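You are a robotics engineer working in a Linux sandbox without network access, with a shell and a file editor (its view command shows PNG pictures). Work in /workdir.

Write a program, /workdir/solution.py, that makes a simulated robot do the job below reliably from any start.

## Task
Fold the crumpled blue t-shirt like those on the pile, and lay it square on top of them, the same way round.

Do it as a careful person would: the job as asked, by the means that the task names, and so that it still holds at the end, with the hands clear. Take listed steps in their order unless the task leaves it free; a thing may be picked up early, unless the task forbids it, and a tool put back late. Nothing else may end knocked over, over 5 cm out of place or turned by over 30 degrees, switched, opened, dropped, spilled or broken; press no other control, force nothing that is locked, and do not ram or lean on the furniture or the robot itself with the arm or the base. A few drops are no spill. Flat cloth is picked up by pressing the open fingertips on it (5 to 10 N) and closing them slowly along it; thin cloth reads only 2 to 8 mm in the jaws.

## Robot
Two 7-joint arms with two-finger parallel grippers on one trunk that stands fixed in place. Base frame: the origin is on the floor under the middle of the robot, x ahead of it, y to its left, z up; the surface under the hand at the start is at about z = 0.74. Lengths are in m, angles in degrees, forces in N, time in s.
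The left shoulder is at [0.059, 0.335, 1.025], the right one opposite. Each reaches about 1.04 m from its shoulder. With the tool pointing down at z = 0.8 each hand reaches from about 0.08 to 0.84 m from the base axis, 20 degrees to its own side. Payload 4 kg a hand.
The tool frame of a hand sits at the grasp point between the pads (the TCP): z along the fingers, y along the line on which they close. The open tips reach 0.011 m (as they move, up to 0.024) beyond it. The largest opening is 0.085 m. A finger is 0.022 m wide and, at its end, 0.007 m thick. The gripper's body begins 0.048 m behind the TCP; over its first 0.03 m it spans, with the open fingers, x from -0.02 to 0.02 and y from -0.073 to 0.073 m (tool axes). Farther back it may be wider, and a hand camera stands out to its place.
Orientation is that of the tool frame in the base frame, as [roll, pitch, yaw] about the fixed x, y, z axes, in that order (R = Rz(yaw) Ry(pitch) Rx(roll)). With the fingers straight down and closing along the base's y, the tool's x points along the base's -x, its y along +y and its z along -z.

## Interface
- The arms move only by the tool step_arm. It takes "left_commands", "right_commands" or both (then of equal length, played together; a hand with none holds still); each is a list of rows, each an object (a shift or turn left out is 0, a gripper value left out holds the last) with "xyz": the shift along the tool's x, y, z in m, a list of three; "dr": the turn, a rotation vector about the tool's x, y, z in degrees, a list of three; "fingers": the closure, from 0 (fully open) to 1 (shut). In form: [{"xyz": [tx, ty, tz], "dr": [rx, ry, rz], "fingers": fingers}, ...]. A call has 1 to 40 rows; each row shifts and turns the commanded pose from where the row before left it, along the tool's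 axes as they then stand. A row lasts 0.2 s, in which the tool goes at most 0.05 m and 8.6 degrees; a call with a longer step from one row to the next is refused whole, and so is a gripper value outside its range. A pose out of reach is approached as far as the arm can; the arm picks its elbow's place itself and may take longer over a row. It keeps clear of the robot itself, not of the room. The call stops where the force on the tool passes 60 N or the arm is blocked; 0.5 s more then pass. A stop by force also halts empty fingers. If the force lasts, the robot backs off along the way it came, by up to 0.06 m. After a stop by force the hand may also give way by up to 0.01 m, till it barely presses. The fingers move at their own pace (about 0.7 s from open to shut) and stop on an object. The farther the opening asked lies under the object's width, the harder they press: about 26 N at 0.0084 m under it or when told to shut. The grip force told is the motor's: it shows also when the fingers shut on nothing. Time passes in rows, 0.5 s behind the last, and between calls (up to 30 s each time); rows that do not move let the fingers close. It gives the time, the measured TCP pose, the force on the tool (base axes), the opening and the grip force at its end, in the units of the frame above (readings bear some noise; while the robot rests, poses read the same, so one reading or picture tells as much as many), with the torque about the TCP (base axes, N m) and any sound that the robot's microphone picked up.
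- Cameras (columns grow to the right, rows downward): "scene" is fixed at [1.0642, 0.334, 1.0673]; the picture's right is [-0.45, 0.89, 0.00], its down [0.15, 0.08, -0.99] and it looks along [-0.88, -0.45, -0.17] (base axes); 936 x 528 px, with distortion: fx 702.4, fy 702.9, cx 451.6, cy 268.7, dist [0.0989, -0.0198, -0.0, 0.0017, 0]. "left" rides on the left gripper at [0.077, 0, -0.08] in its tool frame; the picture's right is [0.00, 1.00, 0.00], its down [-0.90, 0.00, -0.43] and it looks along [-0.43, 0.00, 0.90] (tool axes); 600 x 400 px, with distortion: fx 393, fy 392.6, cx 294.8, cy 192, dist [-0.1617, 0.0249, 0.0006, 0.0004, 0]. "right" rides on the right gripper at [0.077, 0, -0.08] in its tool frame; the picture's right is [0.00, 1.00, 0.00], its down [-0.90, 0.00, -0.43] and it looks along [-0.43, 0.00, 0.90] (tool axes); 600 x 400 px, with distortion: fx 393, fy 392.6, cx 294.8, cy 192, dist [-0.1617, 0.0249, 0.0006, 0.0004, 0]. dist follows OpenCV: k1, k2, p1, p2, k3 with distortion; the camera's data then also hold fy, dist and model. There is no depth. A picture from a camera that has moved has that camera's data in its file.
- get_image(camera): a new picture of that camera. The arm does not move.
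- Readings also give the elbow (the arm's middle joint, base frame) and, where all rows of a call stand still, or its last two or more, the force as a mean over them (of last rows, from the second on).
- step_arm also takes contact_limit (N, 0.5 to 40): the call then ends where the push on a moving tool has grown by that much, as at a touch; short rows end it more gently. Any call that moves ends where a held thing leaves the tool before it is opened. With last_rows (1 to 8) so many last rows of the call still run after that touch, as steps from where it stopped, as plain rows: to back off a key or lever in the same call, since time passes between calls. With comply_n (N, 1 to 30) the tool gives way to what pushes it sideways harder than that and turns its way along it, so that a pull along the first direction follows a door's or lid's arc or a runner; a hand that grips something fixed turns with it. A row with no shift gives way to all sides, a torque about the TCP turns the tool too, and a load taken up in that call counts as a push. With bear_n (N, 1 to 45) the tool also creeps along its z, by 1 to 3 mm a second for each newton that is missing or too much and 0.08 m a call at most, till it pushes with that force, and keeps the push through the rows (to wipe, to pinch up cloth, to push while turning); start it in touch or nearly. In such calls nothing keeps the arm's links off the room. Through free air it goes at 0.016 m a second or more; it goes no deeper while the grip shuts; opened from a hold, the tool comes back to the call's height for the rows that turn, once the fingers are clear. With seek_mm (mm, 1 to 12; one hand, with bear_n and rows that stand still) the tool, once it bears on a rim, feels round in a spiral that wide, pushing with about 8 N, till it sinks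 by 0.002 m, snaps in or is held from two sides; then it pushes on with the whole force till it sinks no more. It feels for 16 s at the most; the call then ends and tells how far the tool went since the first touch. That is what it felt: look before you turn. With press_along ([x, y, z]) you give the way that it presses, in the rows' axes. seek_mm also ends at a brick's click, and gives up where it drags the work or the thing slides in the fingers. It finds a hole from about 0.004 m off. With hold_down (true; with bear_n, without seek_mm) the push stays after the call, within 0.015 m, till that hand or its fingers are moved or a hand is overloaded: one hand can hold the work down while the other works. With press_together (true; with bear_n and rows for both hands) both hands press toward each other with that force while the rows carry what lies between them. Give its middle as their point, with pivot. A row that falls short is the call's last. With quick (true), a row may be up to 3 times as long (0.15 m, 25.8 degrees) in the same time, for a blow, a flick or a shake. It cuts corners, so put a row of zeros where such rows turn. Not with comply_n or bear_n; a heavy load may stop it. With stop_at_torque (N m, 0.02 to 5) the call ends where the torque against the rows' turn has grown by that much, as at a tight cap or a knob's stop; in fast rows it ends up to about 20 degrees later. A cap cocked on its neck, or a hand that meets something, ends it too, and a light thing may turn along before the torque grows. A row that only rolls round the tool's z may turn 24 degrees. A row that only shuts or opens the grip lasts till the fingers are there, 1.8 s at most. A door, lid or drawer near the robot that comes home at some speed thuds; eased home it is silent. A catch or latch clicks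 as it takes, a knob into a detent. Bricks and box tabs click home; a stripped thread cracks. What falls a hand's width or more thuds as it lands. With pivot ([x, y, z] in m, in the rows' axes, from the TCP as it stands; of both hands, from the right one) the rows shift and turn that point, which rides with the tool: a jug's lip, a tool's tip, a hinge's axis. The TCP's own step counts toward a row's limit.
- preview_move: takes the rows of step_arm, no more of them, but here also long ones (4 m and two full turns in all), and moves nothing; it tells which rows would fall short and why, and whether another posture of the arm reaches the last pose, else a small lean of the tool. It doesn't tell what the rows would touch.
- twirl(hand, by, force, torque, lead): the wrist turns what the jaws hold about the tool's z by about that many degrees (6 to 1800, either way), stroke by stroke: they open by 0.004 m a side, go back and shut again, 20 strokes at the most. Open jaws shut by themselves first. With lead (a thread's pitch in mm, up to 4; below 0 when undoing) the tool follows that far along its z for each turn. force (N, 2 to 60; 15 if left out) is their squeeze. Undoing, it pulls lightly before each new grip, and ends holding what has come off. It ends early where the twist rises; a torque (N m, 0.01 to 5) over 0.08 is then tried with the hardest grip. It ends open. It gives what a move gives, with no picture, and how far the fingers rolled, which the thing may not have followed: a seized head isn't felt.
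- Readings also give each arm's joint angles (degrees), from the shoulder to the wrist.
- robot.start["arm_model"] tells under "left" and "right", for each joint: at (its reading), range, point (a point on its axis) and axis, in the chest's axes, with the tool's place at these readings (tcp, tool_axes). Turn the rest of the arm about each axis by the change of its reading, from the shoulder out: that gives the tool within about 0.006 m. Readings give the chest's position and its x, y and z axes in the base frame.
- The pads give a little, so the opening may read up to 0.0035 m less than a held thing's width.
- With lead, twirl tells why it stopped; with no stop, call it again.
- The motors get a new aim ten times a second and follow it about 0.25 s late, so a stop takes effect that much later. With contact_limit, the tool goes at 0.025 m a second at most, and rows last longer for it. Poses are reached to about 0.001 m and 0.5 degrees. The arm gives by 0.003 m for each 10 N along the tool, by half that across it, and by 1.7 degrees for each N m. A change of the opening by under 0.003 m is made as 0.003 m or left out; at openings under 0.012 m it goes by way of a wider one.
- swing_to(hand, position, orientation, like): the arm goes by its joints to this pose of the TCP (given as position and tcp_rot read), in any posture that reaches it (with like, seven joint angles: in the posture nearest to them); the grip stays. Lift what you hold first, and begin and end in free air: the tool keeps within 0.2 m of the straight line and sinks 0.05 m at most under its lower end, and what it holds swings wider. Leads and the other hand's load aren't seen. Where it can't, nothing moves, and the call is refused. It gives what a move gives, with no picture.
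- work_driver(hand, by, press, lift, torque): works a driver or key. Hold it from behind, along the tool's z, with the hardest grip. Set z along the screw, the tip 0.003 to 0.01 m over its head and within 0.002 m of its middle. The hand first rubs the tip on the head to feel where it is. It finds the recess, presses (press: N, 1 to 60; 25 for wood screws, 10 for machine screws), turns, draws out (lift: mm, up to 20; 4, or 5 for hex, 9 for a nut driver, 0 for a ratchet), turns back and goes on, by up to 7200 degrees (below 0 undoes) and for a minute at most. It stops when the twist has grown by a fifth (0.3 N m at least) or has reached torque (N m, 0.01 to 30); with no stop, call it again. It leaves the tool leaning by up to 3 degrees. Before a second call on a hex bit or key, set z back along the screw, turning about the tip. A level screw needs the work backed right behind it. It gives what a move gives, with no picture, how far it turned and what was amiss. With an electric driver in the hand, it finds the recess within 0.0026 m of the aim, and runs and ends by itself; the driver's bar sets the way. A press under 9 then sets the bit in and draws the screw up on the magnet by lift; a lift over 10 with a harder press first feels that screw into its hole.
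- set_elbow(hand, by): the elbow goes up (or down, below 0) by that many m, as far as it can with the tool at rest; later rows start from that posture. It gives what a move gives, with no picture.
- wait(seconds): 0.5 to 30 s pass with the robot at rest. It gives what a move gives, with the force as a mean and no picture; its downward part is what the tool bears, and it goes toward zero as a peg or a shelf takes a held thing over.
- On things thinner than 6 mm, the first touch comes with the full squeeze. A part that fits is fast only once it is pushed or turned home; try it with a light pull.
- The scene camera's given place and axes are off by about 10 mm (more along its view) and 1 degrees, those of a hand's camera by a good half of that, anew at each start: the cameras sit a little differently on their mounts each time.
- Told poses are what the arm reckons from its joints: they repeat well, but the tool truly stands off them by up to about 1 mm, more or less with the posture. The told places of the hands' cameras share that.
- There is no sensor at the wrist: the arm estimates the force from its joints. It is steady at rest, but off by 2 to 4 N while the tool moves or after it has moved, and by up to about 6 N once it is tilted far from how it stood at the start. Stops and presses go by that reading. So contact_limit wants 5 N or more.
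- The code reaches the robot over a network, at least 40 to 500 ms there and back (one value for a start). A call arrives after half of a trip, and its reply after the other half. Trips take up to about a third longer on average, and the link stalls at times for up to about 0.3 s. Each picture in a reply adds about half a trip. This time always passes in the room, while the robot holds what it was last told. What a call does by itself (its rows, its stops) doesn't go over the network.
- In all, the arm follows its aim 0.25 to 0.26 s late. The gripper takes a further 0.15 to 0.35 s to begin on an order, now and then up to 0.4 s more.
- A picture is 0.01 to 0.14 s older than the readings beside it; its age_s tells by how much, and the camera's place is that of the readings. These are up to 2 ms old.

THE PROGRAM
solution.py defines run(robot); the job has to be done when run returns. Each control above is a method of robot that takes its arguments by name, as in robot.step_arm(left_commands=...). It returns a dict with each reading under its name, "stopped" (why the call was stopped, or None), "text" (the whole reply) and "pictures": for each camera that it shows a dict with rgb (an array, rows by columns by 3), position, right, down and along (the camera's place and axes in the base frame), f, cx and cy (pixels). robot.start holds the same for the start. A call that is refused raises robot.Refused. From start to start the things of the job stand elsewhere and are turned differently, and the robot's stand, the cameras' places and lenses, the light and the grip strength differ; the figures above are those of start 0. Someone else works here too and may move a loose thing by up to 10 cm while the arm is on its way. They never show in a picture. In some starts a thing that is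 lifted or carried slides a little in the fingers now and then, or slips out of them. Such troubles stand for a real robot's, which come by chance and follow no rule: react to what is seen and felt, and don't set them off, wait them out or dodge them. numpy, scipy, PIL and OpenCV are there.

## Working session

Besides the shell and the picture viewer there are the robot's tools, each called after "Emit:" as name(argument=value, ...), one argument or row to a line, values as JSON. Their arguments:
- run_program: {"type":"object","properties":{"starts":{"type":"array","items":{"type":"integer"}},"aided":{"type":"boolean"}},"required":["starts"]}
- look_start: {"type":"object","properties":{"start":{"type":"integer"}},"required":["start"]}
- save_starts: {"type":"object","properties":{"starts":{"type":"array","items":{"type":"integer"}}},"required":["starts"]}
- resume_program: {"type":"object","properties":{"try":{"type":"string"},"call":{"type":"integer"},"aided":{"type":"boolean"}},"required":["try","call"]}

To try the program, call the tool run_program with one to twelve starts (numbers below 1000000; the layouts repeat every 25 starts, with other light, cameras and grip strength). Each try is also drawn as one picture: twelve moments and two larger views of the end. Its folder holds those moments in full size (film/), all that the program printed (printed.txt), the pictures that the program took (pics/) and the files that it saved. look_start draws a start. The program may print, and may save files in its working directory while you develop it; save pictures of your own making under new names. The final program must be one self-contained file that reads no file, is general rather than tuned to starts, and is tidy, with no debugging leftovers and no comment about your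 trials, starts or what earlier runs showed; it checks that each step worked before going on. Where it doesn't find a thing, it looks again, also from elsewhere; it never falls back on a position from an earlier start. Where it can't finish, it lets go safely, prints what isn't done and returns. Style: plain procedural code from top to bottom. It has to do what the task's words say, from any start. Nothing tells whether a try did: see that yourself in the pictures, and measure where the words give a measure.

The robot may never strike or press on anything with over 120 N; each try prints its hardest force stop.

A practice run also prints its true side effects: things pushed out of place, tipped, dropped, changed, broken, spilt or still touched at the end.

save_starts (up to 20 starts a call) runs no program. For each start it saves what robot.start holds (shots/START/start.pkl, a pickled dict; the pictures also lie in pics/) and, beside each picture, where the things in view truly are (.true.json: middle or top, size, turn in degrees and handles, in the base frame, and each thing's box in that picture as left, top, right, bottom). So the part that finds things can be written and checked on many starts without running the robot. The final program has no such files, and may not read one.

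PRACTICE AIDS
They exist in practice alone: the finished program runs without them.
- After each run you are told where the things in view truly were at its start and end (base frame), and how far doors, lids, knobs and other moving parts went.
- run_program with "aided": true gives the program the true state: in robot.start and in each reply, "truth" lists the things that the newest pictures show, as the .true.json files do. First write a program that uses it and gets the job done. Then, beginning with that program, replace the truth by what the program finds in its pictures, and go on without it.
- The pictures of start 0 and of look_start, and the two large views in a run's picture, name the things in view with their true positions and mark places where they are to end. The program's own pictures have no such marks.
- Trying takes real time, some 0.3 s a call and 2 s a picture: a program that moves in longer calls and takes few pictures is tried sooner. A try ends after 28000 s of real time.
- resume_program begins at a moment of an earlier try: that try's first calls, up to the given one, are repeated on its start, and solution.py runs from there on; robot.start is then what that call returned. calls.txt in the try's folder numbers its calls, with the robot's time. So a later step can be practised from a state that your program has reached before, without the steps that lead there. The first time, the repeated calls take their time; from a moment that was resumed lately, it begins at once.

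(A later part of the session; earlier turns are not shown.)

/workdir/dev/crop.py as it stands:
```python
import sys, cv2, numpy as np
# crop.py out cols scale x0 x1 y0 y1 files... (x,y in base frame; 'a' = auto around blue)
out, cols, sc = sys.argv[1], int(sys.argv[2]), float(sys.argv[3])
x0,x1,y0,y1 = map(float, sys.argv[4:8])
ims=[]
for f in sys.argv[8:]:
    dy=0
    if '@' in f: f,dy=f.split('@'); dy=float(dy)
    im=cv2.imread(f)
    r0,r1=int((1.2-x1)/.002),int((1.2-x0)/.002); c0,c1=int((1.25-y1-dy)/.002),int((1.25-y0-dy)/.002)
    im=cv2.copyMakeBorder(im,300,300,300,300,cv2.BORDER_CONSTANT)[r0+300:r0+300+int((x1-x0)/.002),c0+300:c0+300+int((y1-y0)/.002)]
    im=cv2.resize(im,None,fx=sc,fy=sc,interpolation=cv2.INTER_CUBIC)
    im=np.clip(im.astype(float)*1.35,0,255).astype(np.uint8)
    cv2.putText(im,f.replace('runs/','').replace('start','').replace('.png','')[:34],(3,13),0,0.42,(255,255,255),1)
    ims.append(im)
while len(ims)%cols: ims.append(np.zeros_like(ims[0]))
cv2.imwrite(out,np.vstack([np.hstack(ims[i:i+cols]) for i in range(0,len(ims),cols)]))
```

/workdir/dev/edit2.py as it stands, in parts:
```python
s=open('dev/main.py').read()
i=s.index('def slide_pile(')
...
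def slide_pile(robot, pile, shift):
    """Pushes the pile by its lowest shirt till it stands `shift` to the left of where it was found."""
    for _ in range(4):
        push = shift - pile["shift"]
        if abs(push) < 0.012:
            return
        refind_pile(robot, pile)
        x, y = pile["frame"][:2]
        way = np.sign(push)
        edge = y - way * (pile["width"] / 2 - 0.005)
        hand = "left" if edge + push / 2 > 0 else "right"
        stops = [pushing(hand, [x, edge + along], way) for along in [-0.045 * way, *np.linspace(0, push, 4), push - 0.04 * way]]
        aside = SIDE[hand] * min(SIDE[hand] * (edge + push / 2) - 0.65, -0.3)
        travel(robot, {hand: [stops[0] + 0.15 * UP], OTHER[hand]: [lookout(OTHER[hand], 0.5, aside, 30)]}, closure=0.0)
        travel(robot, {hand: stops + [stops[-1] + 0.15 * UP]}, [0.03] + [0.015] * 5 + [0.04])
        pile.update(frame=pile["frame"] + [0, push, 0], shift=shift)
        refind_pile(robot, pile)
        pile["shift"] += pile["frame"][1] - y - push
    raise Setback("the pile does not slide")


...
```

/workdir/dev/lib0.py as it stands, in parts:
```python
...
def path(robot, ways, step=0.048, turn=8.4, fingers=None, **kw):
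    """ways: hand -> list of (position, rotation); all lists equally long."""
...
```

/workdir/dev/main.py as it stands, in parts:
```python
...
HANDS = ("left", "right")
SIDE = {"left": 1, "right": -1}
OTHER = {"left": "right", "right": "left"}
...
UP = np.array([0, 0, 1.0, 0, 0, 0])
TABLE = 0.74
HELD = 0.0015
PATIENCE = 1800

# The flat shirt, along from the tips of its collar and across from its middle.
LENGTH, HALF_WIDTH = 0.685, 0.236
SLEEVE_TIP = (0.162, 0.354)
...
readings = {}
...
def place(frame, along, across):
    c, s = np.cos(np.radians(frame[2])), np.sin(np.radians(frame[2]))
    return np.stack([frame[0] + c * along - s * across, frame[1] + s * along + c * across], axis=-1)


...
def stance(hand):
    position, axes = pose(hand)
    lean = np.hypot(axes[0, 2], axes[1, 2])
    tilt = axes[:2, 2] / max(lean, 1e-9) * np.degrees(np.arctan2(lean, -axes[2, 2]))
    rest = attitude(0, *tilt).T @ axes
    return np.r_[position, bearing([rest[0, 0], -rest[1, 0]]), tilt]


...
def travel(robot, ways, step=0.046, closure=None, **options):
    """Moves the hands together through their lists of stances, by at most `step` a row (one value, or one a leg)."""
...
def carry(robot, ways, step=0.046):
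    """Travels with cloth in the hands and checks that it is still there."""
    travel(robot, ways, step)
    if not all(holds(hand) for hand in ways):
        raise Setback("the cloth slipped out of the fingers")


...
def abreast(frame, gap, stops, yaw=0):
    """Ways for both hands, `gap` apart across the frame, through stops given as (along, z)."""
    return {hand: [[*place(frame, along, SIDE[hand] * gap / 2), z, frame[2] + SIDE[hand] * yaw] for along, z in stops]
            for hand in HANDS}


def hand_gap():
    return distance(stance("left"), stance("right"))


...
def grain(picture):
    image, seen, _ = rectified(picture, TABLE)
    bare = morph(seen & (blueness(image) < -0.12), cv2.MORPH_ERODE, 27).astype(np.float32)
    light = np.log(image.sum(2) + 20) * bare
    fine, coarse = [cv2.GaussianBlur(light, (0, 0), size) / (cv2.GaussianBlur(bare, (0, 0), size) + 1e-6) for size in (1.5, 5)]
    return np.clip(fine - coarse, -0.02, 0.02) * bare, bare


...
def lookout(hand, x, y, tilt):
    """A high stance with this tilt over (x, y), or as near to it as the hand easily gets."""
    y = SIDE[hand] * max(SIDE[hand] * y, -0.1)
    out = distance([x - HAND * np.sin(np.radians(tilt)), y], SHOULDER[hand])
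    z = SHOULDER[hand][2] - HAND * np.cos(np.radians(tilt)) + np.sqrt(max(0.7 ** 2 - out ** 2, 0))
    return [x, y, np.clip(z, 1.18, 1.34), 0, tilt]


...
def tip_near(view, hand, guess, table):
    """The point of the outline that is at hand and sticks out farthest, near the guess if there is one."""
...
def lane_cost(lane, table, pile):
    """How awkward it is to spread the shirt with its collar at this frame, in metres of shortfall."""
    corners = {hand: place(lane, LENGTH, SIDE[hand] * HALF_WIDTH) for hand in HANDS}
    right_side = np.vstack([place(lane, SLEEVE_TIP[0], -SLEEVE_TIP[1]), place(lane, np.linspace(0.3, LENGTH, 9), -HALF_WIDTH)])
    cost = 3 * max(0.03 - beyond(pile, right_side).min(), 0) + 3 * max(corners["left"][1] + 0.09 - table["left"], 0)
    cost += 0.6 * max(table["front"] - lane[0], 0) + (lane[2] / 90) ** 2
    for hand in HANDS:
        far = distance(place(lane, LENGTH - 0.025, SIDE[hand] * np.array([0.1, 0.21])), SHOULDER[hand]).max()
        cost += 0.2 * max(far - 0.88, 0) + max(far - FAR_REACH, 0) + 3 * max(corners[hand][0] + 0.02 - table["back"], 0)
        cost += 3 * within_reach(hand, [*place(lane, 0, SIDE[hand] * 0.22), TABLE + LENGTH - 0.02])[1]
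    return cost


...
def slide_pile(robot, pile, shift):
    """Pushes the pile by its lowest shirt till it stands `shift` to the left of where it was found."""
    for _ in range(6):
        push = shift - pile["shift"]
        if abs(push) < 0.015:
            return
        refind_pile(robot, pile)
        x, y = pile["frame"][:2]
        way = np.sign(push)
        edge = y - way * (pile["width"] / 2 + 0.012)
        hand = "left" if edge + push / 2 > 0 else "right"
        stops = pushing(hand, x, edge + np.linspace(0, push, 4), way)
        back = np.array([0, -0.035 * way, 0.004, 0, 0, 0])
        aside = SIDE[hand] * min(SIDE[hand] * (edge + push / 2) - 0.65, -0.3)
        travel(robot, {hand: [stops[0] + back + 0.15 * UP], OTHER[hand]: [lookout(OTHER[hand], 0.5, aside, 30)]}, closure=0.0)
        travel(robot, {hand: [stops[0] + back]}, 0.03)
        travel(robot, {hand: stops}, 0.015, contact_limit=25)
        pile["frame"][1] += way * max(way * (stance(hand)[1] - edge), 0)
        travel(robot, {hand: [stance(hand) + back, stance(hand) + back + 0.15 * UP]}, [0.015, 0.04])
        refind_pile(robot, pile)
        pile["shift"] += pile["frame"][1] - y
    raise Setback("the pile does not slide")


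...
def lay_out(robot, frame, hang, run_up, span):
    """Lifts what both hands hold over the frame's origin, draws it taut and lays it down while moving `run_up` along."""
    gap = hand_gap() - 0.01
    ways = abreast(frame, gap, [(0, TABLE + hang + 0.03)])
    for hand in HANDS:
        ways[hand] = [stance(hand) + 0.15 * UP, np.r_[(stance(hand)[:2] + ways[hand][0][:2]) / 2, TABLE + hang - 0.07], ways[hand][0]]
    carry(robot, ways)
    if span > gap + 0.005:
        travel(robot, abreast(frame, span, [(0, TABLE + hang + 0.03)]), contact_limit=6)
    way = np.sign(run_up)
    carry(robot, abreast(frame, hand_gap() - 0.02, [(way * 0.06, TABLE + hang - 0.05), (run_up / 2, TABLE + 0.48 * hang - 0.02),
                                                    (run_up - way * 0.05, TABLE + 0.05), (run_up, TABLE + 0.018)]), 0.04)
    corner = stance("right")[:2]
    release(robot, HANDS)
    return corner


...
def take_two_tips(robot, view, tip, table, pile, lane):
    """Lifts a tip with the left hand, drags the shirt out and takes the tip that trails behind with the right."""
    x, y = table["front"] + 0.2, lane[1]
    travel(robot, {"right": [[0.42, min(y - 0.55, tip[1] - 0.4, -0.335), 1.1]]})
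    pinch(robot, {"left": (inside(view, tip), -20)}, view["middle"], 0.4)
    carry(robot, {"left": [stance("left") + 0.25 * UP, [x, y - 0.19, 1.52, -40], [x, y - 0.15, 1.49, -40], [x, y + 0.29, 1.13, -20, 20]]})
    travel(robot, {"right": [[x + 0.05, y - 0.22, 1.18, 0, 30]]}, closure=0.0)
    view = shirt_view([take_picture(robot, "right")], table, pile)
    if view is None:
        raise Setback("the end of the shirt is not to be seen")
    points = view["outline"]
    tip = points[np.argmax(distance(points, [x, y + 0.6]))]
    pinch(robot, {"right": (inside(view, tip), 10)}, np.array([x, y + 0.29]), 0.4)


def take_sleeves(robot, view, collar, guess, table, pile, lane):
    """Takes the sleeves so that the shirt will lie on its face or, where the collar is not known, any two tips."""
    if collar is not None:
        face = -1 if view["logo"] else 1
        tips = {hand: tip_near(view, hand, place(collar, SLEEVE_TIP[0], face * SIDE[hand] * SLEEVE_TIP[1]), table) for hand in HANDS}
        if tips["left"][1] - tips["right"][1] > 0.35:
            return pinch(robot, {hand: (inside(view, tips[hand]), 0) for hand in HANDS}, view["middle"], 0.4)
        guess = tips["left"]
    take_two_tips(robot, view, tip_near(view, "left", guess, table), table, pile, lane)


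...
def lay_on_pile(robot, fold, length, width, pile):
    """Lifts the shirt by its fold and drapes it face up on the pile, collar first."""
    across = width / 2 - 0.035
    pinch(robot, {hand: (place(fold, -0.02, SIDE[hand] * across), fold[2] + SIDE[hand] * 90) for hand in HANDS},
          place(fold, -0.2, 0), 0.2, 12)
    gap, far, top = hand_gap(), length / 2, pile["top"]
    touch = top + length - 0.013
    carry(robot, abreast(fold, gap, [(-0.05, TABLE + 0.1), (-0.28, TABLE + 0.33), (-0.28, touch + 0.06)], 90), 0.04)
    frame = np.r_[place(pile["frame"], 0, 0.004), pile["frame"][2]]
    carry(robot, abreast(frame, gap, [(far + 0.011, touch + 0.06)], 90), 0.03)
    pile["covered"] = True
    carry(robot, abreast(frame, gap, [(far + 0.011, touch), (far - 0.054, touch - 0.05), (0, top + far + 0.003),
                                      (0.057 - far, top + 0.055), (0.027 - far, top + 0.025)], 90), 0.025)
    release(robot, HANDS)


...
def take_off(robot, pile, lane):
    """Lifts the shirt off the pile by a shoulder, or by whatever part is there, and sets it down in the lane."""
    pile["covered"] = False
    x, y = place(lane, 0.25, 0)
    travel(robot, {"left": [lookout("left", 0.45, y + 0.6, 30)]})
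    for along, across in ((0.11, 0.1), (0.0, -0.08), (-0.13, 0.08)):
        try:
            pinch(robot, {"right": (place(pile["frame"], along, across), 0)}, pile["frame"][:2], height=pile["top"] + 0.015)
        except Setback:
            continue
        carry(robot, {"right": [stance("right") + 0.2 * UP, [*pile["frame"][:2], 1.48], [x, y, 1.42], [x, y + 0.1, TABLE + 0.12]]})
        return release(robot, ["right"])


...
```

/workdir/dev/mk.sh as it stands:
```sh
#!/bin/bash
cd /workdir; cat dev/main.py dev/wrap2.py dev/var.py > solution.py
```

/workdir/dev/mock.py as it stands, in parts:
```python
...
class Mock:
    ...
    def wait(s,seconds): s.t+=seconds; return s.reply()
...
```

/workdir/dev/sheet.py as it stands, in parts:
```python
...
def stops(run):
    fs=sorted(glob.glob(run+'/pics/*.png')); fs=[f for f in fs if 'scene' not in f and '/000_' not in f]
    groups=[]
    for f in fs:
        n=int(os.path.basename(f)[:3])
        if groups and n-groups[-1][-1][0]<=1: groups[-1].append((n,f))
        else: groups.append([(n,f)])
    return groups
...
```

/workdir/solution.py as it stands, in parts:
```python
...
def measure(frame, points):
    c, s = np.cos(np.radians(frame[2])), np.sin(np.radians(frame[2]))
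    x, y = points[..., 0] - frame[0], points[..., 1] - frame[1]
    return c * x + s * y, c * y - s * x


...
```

View /workdir/dev/m.png

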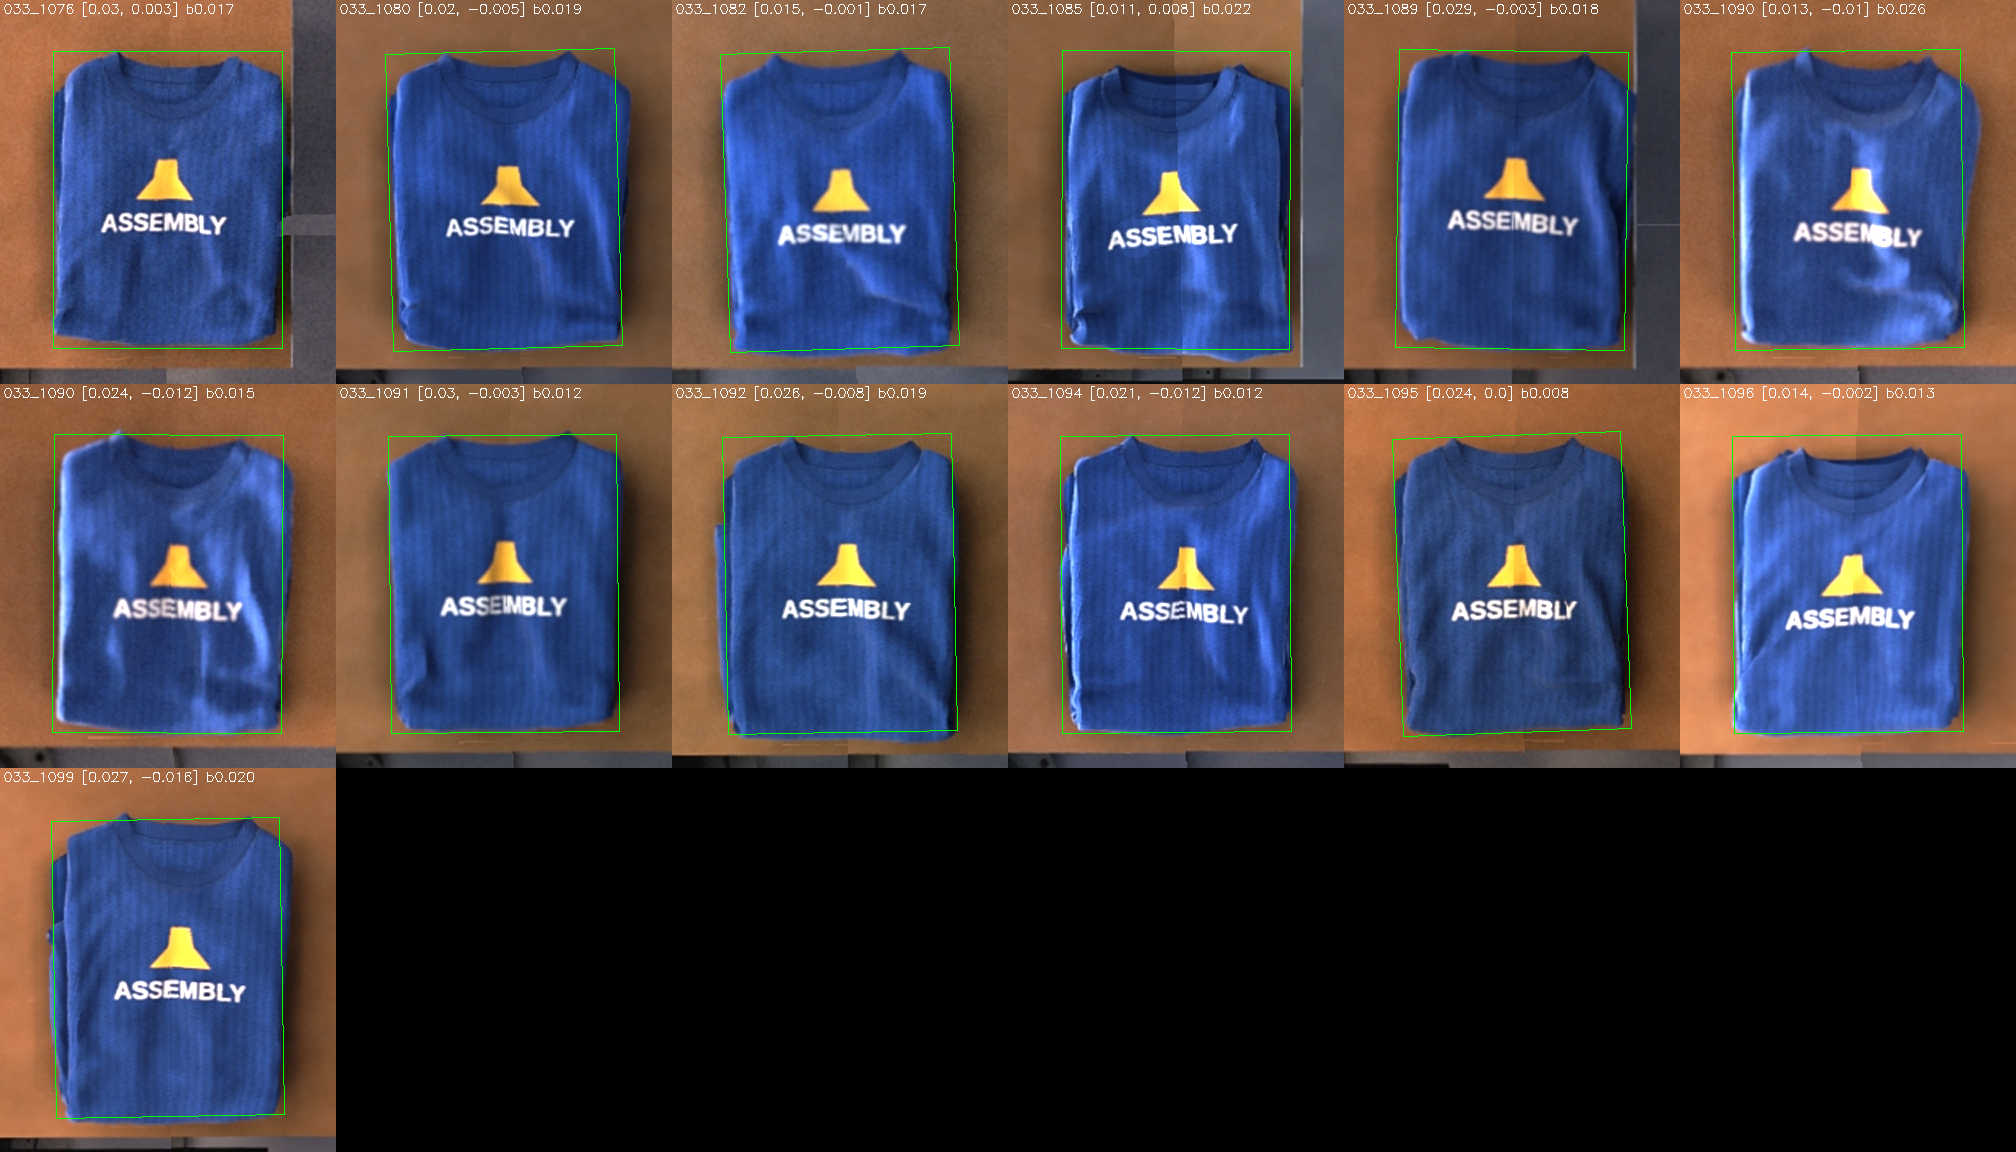

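```bash
cd /workdir; grep -h 'frame = np.r_\[place(pile\["frame"\], 0' runs/02[3-6]_*/solution.py | sort | uniq -c; cat > dev/t_bias.py <<'E'
import sys,glob,re,numpy as np
sys.path.insert(0,'dev'); import main as M
for run in sys.argv[1:]:
  R=[]
  for d in sorted(glob.glob('runs/%s_*'%run)):
    L=open(d+'/log.txt').read().split('\n'); fr=None; nk=None; cs=None; pend=None
    for l in L:
        m=re.search(r'frame: (\[.*?\]), length',l)
        if m and 'pile_outline' in l: fr=eval(m[1])
        if l.startswith('> lay_on_pile'): cs=None; st=[]; pend=None
        if l.startswith('   #') and ' l p' in l and ' r p' in l and 'st' in dir(): st.append(l)
        if l.startswith('< find_fold'): ff=eval(l[12:])
        if l.startswith('  view') and 'check_on_pile' in l: nk=eval(l[l.index(']]')+3:l.rindex(']')+1]); top=float(l.split()[-1])
        if l.startswith('  truth'):
            t=[x for x in eval(l[8:]) if x[0].startswith('works')]
            if t and pend is not None and np.isnan(pend[3]):
                c=np.array(t[0][4]); a,s=M.measure(pend_fr,c[:,:2]); o=np.argsort(a); pend[3]=s[o[:2]].mean(); pend[4]=a[o[:2]].mean(); pend[5]=s[o[2:]].mean(); pend=None
            if t: last=t[0]
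        if l.startswith('  verdict'):
            if run<'030': nk=last[6]; top=last[5]
            a,s=M.measure(fr,np.array(nk[:2])); row=[a,s,float(l.split('turn')[1].split()[0]),np.nan,np.nan,np.nan,top,fr[2],ff[0][2],fr[0],fr[1]]
            if run<'030':
                c=np.array(last[4]); a,s=M.measure(fr,c[:,:2]); o=np.argsort(a); row[3:6]=s[o[:2]].mean(),a[o[:2]].mean(),s[o[2:]].mean()
            else: pend=row; pend_fr=fr
            R.append(row)
  R=np.array(R); np.set_printoptions(suppress=True,linewidth=200,precision=3)
  print(run,'neck along, across, turn, near across, near along, far across, top'); print(' mean',np.nanmean(R,0)[:7]); print(' std ',np.nanstd(R,0)[:7])
  if run=='033': print(R)
E
python3 dev/t_bias.py 024 025 032 033
```

```text
     24     frame = np.r_[place(pile["frame"], 0, 0.004), pile["frame"][2]]
024 neck along, across, turn, near across, near along, far across, top/workdir/dev/t_bias.py:27: RuntimeWarning: Mean of empty slice
  print(run,'neck along, across, turn, near across, near along, far across, top'); print(' mean',np.nanmean(R,0)[:7]); print(' std ',np.nanstd(R,0)[:7])
Traceback (most recent call last):
  File "/workdir/dev/t_bias.py", line 27, in <module>
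    print(run,'neck along, across, turn, near across, near along, far across, top'); print(' mean',np.nanmean(R,0)[:7]); print(' std ',np.nanstd(R,0)[:7])
                                                                                                   ~~~~~~~~~~~~~~~^^^^
IndexError: invalid index to scalar variable.
```

```bash
cd /workdir; python3 dev/t_bias.py 025 032 033
```

```text
025 neck along, across, turn, near across, near along, far across, top
 mean [ 0.173 -0.002 -1.073  0.002 -0.181 -0.006  0.84 ]
 std  [0.01  0.013 2.785 0.004 0.006 0.007 0.002]
032 neck along, across, turn, near across, near along, far across, top
 mean [ 0.17  -0.002  0.783  0.003 -0.174  0.001  0.844]
 std  [0.011 0.008 2.387 0.003 0.004 0.008 0.004]
033 neck along, across, turn, near across, near along, far across, top
 mean [ 0.171 -0.011 -1.2    0.042 -0.168  0.028  0.841]
 std  [0.009 0.008 1.823 0.124 0.013 0.106 0.003]
[[ 0.171 -0.013 -0.6    0.01  -0.17  -0.011  0.841 -0.095 -2.718  0.485 -0.444]
 [ 0.172 -0.004 -2.2   -0.002 -0.173 -0.013  0.843  1.537 -3.137  0.584 -0.392]
 [ 0.174 -0.001 -1.2    0.004 -0.178 -0.     0.839  1.862  1.118  0.53  -0.446]
 [ 0.15  -0.003  3.5   -0.009 -0.182  0.002  0.845 -0.19  -4.311  0.433 -0.193]
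 [ 0.176 -0.008 -2.5   -0.001 -0.164 -0.012  0.841 -0.662 -9.082  0.485 -0.349]
 [ 0.167 -0.022 -4.3    0.414 -0.132  0.346  0.841  0.656  0.247  0.582 -0.383]
 [ 0.174 -0.013 -2.2   -0.001 -0.172 -0.009  0.837 -0.379 -0.975  0.576 -0.383]
 [ 0.182 -0.005 -0.2    0.004 -0.163 -0.003  0.838  0.568  1.331  0.583 -0.386]
 [ 0.171 -0.013 -1.6      nan    nan    nan  0.839  1.029 -8.758  0.485 -0.291]
 [ 0.171 -0.019 -2.2   -0.005 -0.173 -0.01   0.847  0.468  1.181  0.583 -0.385]
 [ 0.169 -0.007 -0.9    0.004 -0.175 -0.011  0.841  2.062  1.193  0.43  -0.533]
 [ 0.157 -0.013  0.9      nan    nan    nan  0.837  0.508 -1.087  0.534 -0.441]
 [ 0.185 -0.026 -2.1      nan    nan    nan  0.84   1.003 -7.636  0.436 -0.34 ]]
```

```bash
cd /workdir; python3 dev/t_slip.py 033 | head -3; grep -B7 '^Setback' runs/033_start1080/log.txt | cut -c1-280; grep -h 'changed by as much' runs/033_*/log.txt | grep -v ' l p.* r p' | cut -c1-140; python3 dev/crop.py dev/m.png 2 1.3 0.25 1.1 -0.45 0.45 runs/033_start1080/o_029_spread_shirt.png runs/032_start1035/o_094_spread_shirt.png
```

```text
177
033_start1080 spread_hem r tilt 22 yaw 13 w 0.0060 z 0.747 (1.409, '#33')
fold_hem_corner l 13 0 w [2.6 4.4 6.8]
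> pinch t=94 call 29 {left: ([0.863, 0.265], 0), right: ([0.864, -0.152], 0)} [0.633, 0.057]
   #30 step_ t=98.7 dt=5.2 real=5 l p[0.865, 0.265, 0.755][-5, 18, -1] F[0, 2, 3] w0.0428 q[0, 73, -15, 31, 17, 58, -5] r p[0.866, -0.152, 0.756][13, 21, 5] F[0, 0, 0] w0.0428 q[8, 73, -15, 32, 17, 53, -5] 
   #31 step_ t=105.7 dt=7.0 real=71 l p[0.865, 0.261, 0.747][-5, 18, -2] F[1, -1, 8] w0.0036 q[1, 74, -15, 31, 17, 57, -4] r p[0.865, -0.146, 0.747][13, 21, 5] F[-1, 5, 8] w0.0060 q[8, 74, -15, 33, 17, 52, -5] 
> lay_out t=106 call 31 0.640 0.665 0.472
   #32 step_ t=111.5 dt=5.8 real=70 l p[0.337, 0.256, 1.407][-4, 34, -9] F[0, 0, 0] w0.0032 q[-12, -14, -9, 53, -12, 106, -1] r p[0.313, -0.133, 1.406][-4, 27, 21] F[-1, 1, 0] w0.0048 q[9, -9, -15, 48, -9, 106, -35] 
   #33 step_ t=114.4 dt=2.9 real=27 l p[0.336, 0.291, 1.409][-4, 35, -6] F[0, 2, 2] w0.0032 q[-12, -15, -5, 53, -11, 106, 4] r p[0.304, -0.173, 1.409][-4, 30, 20] F[0, 0, -1] w0.0000 q[9, -13, -7, 52, -11, 106, -28] ["stopped in row 2 (right hand): the force on the tool changed b
   #34 step_ t=120.1 dt=5.7 real=81 l p[1.0, 0.234, 0.761][-4, 45, -5] F[-2, 2, 3] w0.0032 q[3, 80, -10, 30, 14, 24, -7] r p[0.969, -0.217, 0.76][-4, 39, 5] F[-1, 0, 0] w0.0000 q[5, 77, -8, 31, 10, 32, -14] 
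Setback: the cloth slipped out of the fingers.
```

```bash
cd /workdir; python3 - <<'E'
import glob,re,numpy as np
for d in sorted(glob.glob('runs/033_*')):
    fr=[]; out=[]; first=None
    for l in open(d+'/log.txt'):
        m=re.search(r'frame: (\[.*?\]), length',l)
        if m and 'pile_outline' in l:
            f=eval(m[1]); first=first or f; out.append('(%d %d %.1f)'%((f[0]-first[0])*1e3,(f[1]-first[1])*1e3,f[2]))
        if l.startswith('> slide_pile'): out.append('>'+l.split()[-1])
        if 'pile_outline None' in l: out.append('None')
    print(d[-4:],' '.join(out))
E
python3 - <<'E'
import glob,re,numpy as np
for d in sorted(glob.glob('/workdir/runs/0[23][2-5]_*')):
    v=[]
    try: L=open(d+'/log.txt')
    except: continue
    for l in L:
        if l.startswith('> pinch'): break
        if l.startswith('  view') and '[[' in l: v.append(eval(l[l.index(']]')+3:l.rindex(']')+1]))
    if v and np.ptp(v,axis=0).max()>0.01: print(d,v)
E
grep -l 'found no cloth' runs/0[23]*/log.txt
```

```text
1076 (0 0 1.0) >-0.250 (-1 0 0.9) (-2 -255 -0.2) >-0.255 (-3 -255 -0.1) >0.000 (-2 -260 -2.4) (-3 -6 -1.4)
1080 (0 0 0.9) >0.000 >0.000 >0.151 (0 0 0.9) (-2 149 1.5) (-2 149 1.5) >0.000 (-3 145 -1.4) (-5 -13 -2.3)
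1082 (0 0 0.8) >0.000 >0.197 (0 0 0.9) (-5 196 2.0) (-5 195 1.9) >0.000 (-8 196 0.8) (-10 -4 -0.8)
1085 (0 0 0.9) >-0.250 (0 0 0.7) (-3 -255 -0.4) >-0.255 (-3 -254 -0.2) >0.000 (-18 -254 -0.1) (-22 3 -0.4)
1089 (0 0 0.8) >-0.250 (1 0 0.8) (-1 -257 -0.5) >-0.257 (-1 -257 -0.7) >0.000 (0 -261 -3.2) (-3 -8 -2.6)
1090 (0 0 0.8) >0.000 >0.302 (0 -1 0.8) (-4 305 0.7) (-5 305 0.7) >0.000 (-4 305 0.7) (-8 0 -1.1) >0.304 (-8 0 -1.1) (-11 305 -0.5) (-11 305 -0.4) >0.000 (-12 299 -2.7) (-12 -13 -3.0)
1091 (0 0 1.0) >-0.250 (0 -1 0.9) (1 -256 -0.1) >-0.094 (0 -256 -0.0) (-2 -96 0.6) (-2 -97 0.6) >0.000 (2 -97 -0.3) (3 -4 0.0)
1092 (0 0 0.9) >0.000 >0.000 (0 0 1.0) >0.000
1094 (0 0 0.7) >0.000 >0.252 (0 0 0.7) (-3 255 0.4) (-2 255 0.5) >0.000 (-3 254 -2.4) (-5 -4 -3.5)
1095 (0 0 1.0) >0.000 >0.207 (1 0 1.1) (-4 206 2.3) (-4 206 2.1) >0.000 (-8 206 -0.1) (-13 -5 -1.9)
1096 (0 0 0.8) >0.000 >0.000 (0 -1 0.5) >0.000
1099 (0 0 0.9) >0.000 >0.000 (0 0 1.0) >0.000
```

```bash
cd /workdir; cat > dev/t_skew.py <<'E'
import sys,glob,re,numpy as np
sys.path.insert(0,'dev'); import main as M
R=[]
for run in sys.argv[1:]:
  for d in sorted(glob.glob('runs/%s_*'%run)):
    L=open(d+'/log.txt').read().split('\n'); fr=None; st=[]
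    for l in L:
        m=re.search(r'frame: (\[.*?\]), length',l)
        if m and 'pile_outline' in l: fr=eval(m[1])
        if l.startswith('< hem_frame ['): hf=eval(l[12:])
        if l.startswith('  edges'): e=np.array(eval(l[l.index('[['):l.index(']]')+2])); ln=eval(l[l.index('len')+4:])
        if l.startswith('< find_fold'): ff=eval(l[12:])
        if l.startswith('> lay_on_pile'): st=[]
        if l.startswith('   #') and ' l p' in l and ' r p' in l:
            st.append([(eval(a),eval(b),float(w)) for a,b,w in re.findall(r' [lr] p(\[[^\]]*\])(\[[^\]]*\]) F\[[^\]]*\] w([\d.]+)',l)])
        if l.startswith('  view') and '[[' in l:
            nk=eval(l[l.index(']]')+3:l.rindex(']')+1])
            if 'fold_and_stack' in l: nk0=M.measure(ff[0] if False else hf,np.array(nk[:2]))[1]; nkp=np.array(nk[:2])
        if l.startswith('  truth'):
            t=[x for x in eval(l[8:]) if x[0].startswith('works')]
            if t: last=t[0]
        if l.startswith('  verdict'):
            lg=eval(l[l.index('['):l.index(']')+1]); turn=float(l.split('turn')[1].split()[0])
            if run=='025': nk=last[6]
            s=M.measure(fr,np.array(nk[:2]))[1] if run!='026' else np.nan
            k=[x for x in st if x[0][2]<0.02 and x[1][2]<0.02]
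            hang=k[2]
            R.append([s,lg[1],turn,ln[2]-ln[0],ff[0][2]-hf[2],ff[0][2],M.measure(ff[0],nkp)[1] if run!='026' else np.nan,k[0][0][2]-k[0][1][2],hang[0][0][2]-hang[1][0][2],np.hypot(*hang[0][1][1:]),np.hypot(*k[0][0][1][1:])-np.hypot(*k[0][1][1][1:]),ff[0][1]-fr[1]])
R=np.array(R); names='neck logo turn skew dang ang neck0 dw dz tiltL dtilt travel'.split(); print(len(R))
for j in range(3):
    print(names[j],end=': ')
    for i in range(3,len(names)):
        ok=~np.isnan(R[:,i]+R[:,j]); print('%s %.2f (%.3g)'%(names[i],np.corrcoef(R[ok,i],R[ok,j])[0,1],np.polyfit(R[ok,i],R[ok,j],1)[0]),end='  ')
    print()
np.set_printoptions(suppress=True,linewidth=200,precision=4); print(np.nanmean(R,0)); print(np.nanstd(R,0))
E
python3 dev/t_skew.py 025 026 032 033
```

```text
54
neck: skew 0.07 (0.105)  dang -0.06 (-0.000744)  ang 0.38 (0.00119)  neck0 0.55 (1.04)  dw 0.06 (0.48)  dz -0.10 (-0.511)  tiltL 0.32 (0.000321)  dtilt 0.16 (0.00161)  travel -0.12 (-0.0163)  
logo: skew 0.13 (0.138)  dang 0.31 (0.00243)  ang 0.32 (0.000711)  neck0 0.48 (0.584)  dw 0.07 (0.456)  dz -0.05 (-0.183)  tiltL 0.12 (8.37e-05)  dtilt -0.01 (-6.15e-05)  travel 0.12 (0.0111)  
turn: skew 0.25 (90.2)  dang 0.32 (0.869)  ang 0.16 (0.119)  neck0 0.22 (98)  dw 0.13 (289)  dz -0.09 (-114)  tiltL -0.08 (-0.0194)  dtilt -0.21 (-0.54)  travel 0.03 (0.825)  
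[-0.0051 -0.0025 -0.7778 -0.0032  0.7094 -2.9166 -0.0023 -0.0001  0.0003 58.5396 -0.4302  0.4871]
[ 0.0109  0.0076  2.5713  0.0071  0.9559  3.4601  0.0058  0.0012  0.002  10.5437  1.0124  0.0811]
```

```bash
cd /workdir; python3 - <<'E'
s=open('dev/main.py').read()
def rep(a,b):
    global s
    assert s.count(a)==1,a
    s=s.replace(a,b)
rep('(pile["width"] / 2 + 0.012)','(pile["width"] / 2 + 0.016)')
rep('if abs(push) < 0.015:','if abs(push) < 0.012:')
rep('''    frame = np.r_[place(pile["frame"], 0, 0.004), pile["frame"][2]]
    carry(robot, abreast(frame, gap, [(far + 0.011, touch + 0.06)], 90), 0.03)
''','''    frame = np.r_[place(pile["frame"], 0, 0.004), pile["frame"][2] + 1]
    carry(robot, abreast(frame, gap, [(far + 0.011, touch + 0.06)], 90), 0.03)
    readings.update(robot.wait(seconds=1.5))
''')
rep('"""Lifts the shirt by its fold and drapes it face up on the pile, collar first."""','"""Lifts the shirt by its fold, lets it come to rest over the pile and drapes it there face up, collar first."""')
open('dev/main.py','w').write(s)
E
grep -n 'def wait' dev/mock.py; awk '{ if (length($0)>125) print NR": "length($0) }' dev/main.py; python3 -m pyflakes dev/main.py 2>&1 | head; python3 - <<'E'
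import ast
src=open('/workdir/dev/main.py').read(); t=ast.parse(src)
names=[n.name for n in t.body if isinstance(n,ast.FunctionDef)]+[x.id for n in t.body if isinstance(n,ast.Assign) for tt in n.targets for x in ast.walk(tt) if isinstance(x,ast.Name)]
used=[n.id for n in ast.walk(t) if isinstance(n,ast.Name) and isinstance(n.ctx,ast.Load)]
print([n for n in names if n not in used])
for f in t.body:
    if isinstance(f,ast.FunctionDef):
        u={n.id for n in ast.walk(f) if isinstance(n,ast.Name) and isinstance(n.ctx,ast.Load)}
        un=[a.arg for a in f.args.args if a.arg not in u]+[n.id for n in ast.walk(f) if isinstance(n,ast.Name) and isinstance(n.ctx,ast.Store) and n.id not in u and n.id!='_']
        if un: print(f.name,un)
E
```

```text
42:    def wait(s,seconds): s.t+=seconds; return s.reply()
365: 127
606: 127
662: 126
679: 134
684: 128
701: 138
715: 133
849: 131
python3.13: No module named pyflakes
['run']
```

```bash
cd /workdir; python3 - <<'E'
s=open('dev/main.py').read()
def rep(a,b):
    global s
    assert s.count(a)==1,a
    s=s.replace(a,b)
rep('''    fine, coarse = [cv2.GaussianBlur(light, (0, 0), size) / (cv2.GaussianBlur(bare, (0, 0), size) + 1e-6) for size in (1.5, 5)]
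''','''    fine, coarse = [cv2.GaussianBlur(light, (0, 0), size) / (cv2.GaussianBlur(bare, (0, 0), size) + 1e-6)
                    for size in (1.5, 5)]
''')
rep('''    right_side = np.vstack([place(lane, SLEEVE_TIP[0], -SLEEVE_TIP[1]), place(lane, np.linspace(0.3, LENGTH, 9), -HALF_WIDTH)])
''','''    right_side = np.vstack([place(lane, SLEEVE_TIP[0], -SLEEVE_TIP[1]),
                            place(lane, np.linspace(0.3, LENGTH, 9), -HALF_WIDTH)])
''')
rep('''        travel(robot, {hand: [stops[0] + back + 0.15 * UP], OTHER[hand]: [lookout(OTHER[hand], 0.5, aside, 30)]}, closure=0.0)
''','''        travel(robot, {hand: [stops[0] + back + 0.15 * UP], OTHER[hand]: [lookout(OTHER[hand], 0.5, aside, 30)]},
               closure=0.0)
''')
rep('''        ways[hand] = [stance(hand) + 0.15 * UP, np.r_[(stance(hand)[:2] + ways[hand][0][:2]) / 2, TABLE + hang - 0.07], ways[hand][0]]
''','''        halfway = np.r_[(stance(hand)[:2] + ways[hand][0][:2]) / 2, TABLE + hang - 0.07]
        ways[hand] = [stance(hand) + 0.15 * UP, halfway, ways[hand][0]]
''')
rep('''    carry(robot, abreast(frame, hand_gap() - 0.02, [(way * 0.06, TABLE + hang - 0.05), (run_up / 2, TABLE + 0.48 * hang - 0.02),
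                                                    (run_up - way * 0.05, TABLE + 0.05), (run_up, TABLE + 0.018)]), 0.04)
''','''    stops = [(way * 0.06, TABLE + hang - 0.05), (run_up / 2, TABLE + 0.48 * hang - 0.02),
             (run_up - way * 0.05, TABLE + 0.05), (run_up, TABLE + 0.018)]
    carry(robot, abreast(frame, hand_gap() - 0.02, stops), 0.04)
''')
rep('''    carry(robot, {"left": [stance("left") + 0.25 * UP, [x, y - 0.19, 1.52, -40], [x, y - 0.15, 1.49, -40], [x, y + 0.29, 1.13, -20, 20]]})
''','''    carry(robot, {"left": [stance("left") + 0.25 * UP, [x, y - 0.19, 1.52, -40], [x, y - 0.15, 1.49, -40],
                           [x, y + 0.29, 1.13, -20, 20]]})
''')
rep('''        tips = {hand: tip_near(view, hand, place(collar, SLEEVE_TIP[0], face * SIDE[hand] * SLEEVE_TIP[1]), table) for hand in HANDS}
''','''        tips = {hand: tip_near(view, hand, place(collar, SLEEVE_TIP[0], face * SIDE[hand] * SLEEVE_TIP[1]), table)
                for hand in HANDS}
''')
rep('''        carry(robot, {"right": [stance("right") + 0.2 * UP, [*pile["frame"][:2], 1.48], [x, y, 1.42], [x, y + 0.1, TABLE + 0.12]]})
''','''        carry(robot, {"right": [stance("right") + 0.2 * UP, [*pile["frame"][:2], 1.48], [x, y, 1.42],
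                                [x, y + 0.1, TABLE + 0.12]]})
''')
rep('PATIENCE = 1800\n','PATIENCE = 1800  # No new attempt begins after this many seconds.\n')
open('dev/main.py','w').write(s)
E
bash dev/mk.sh; python3 dev/mock2.py 15 10 3 2>&1 | cut -c1-200 | grep -v choose; cp dev/main.py solution.py; cp dev/main.py dev/main_034.py; md5sum solution.py; grep -n 'truth\|open(\|imwrite' solution.py
```

```text
15 t=221 xf 0.35 [ 0.589 -0.69 ]
< shift_for_lane 0.000
< shift_for_reach 0.309
The shirt lies folded on the pile.
10 t=217 xf 0.20 [0.439 0.06 ]
< shift_for_lane -0.250
< shift_for_reach 0.000
The shirt lies folded on the pile.
3 t=185 xf 0.25 [ 0.489 -0.39 ]
< shift_for_lane 0.000
< shift_for_reach 0.000
The shirt lies folded on the pile.
c07293db04d335797f5be41f69912187  solution.py
```

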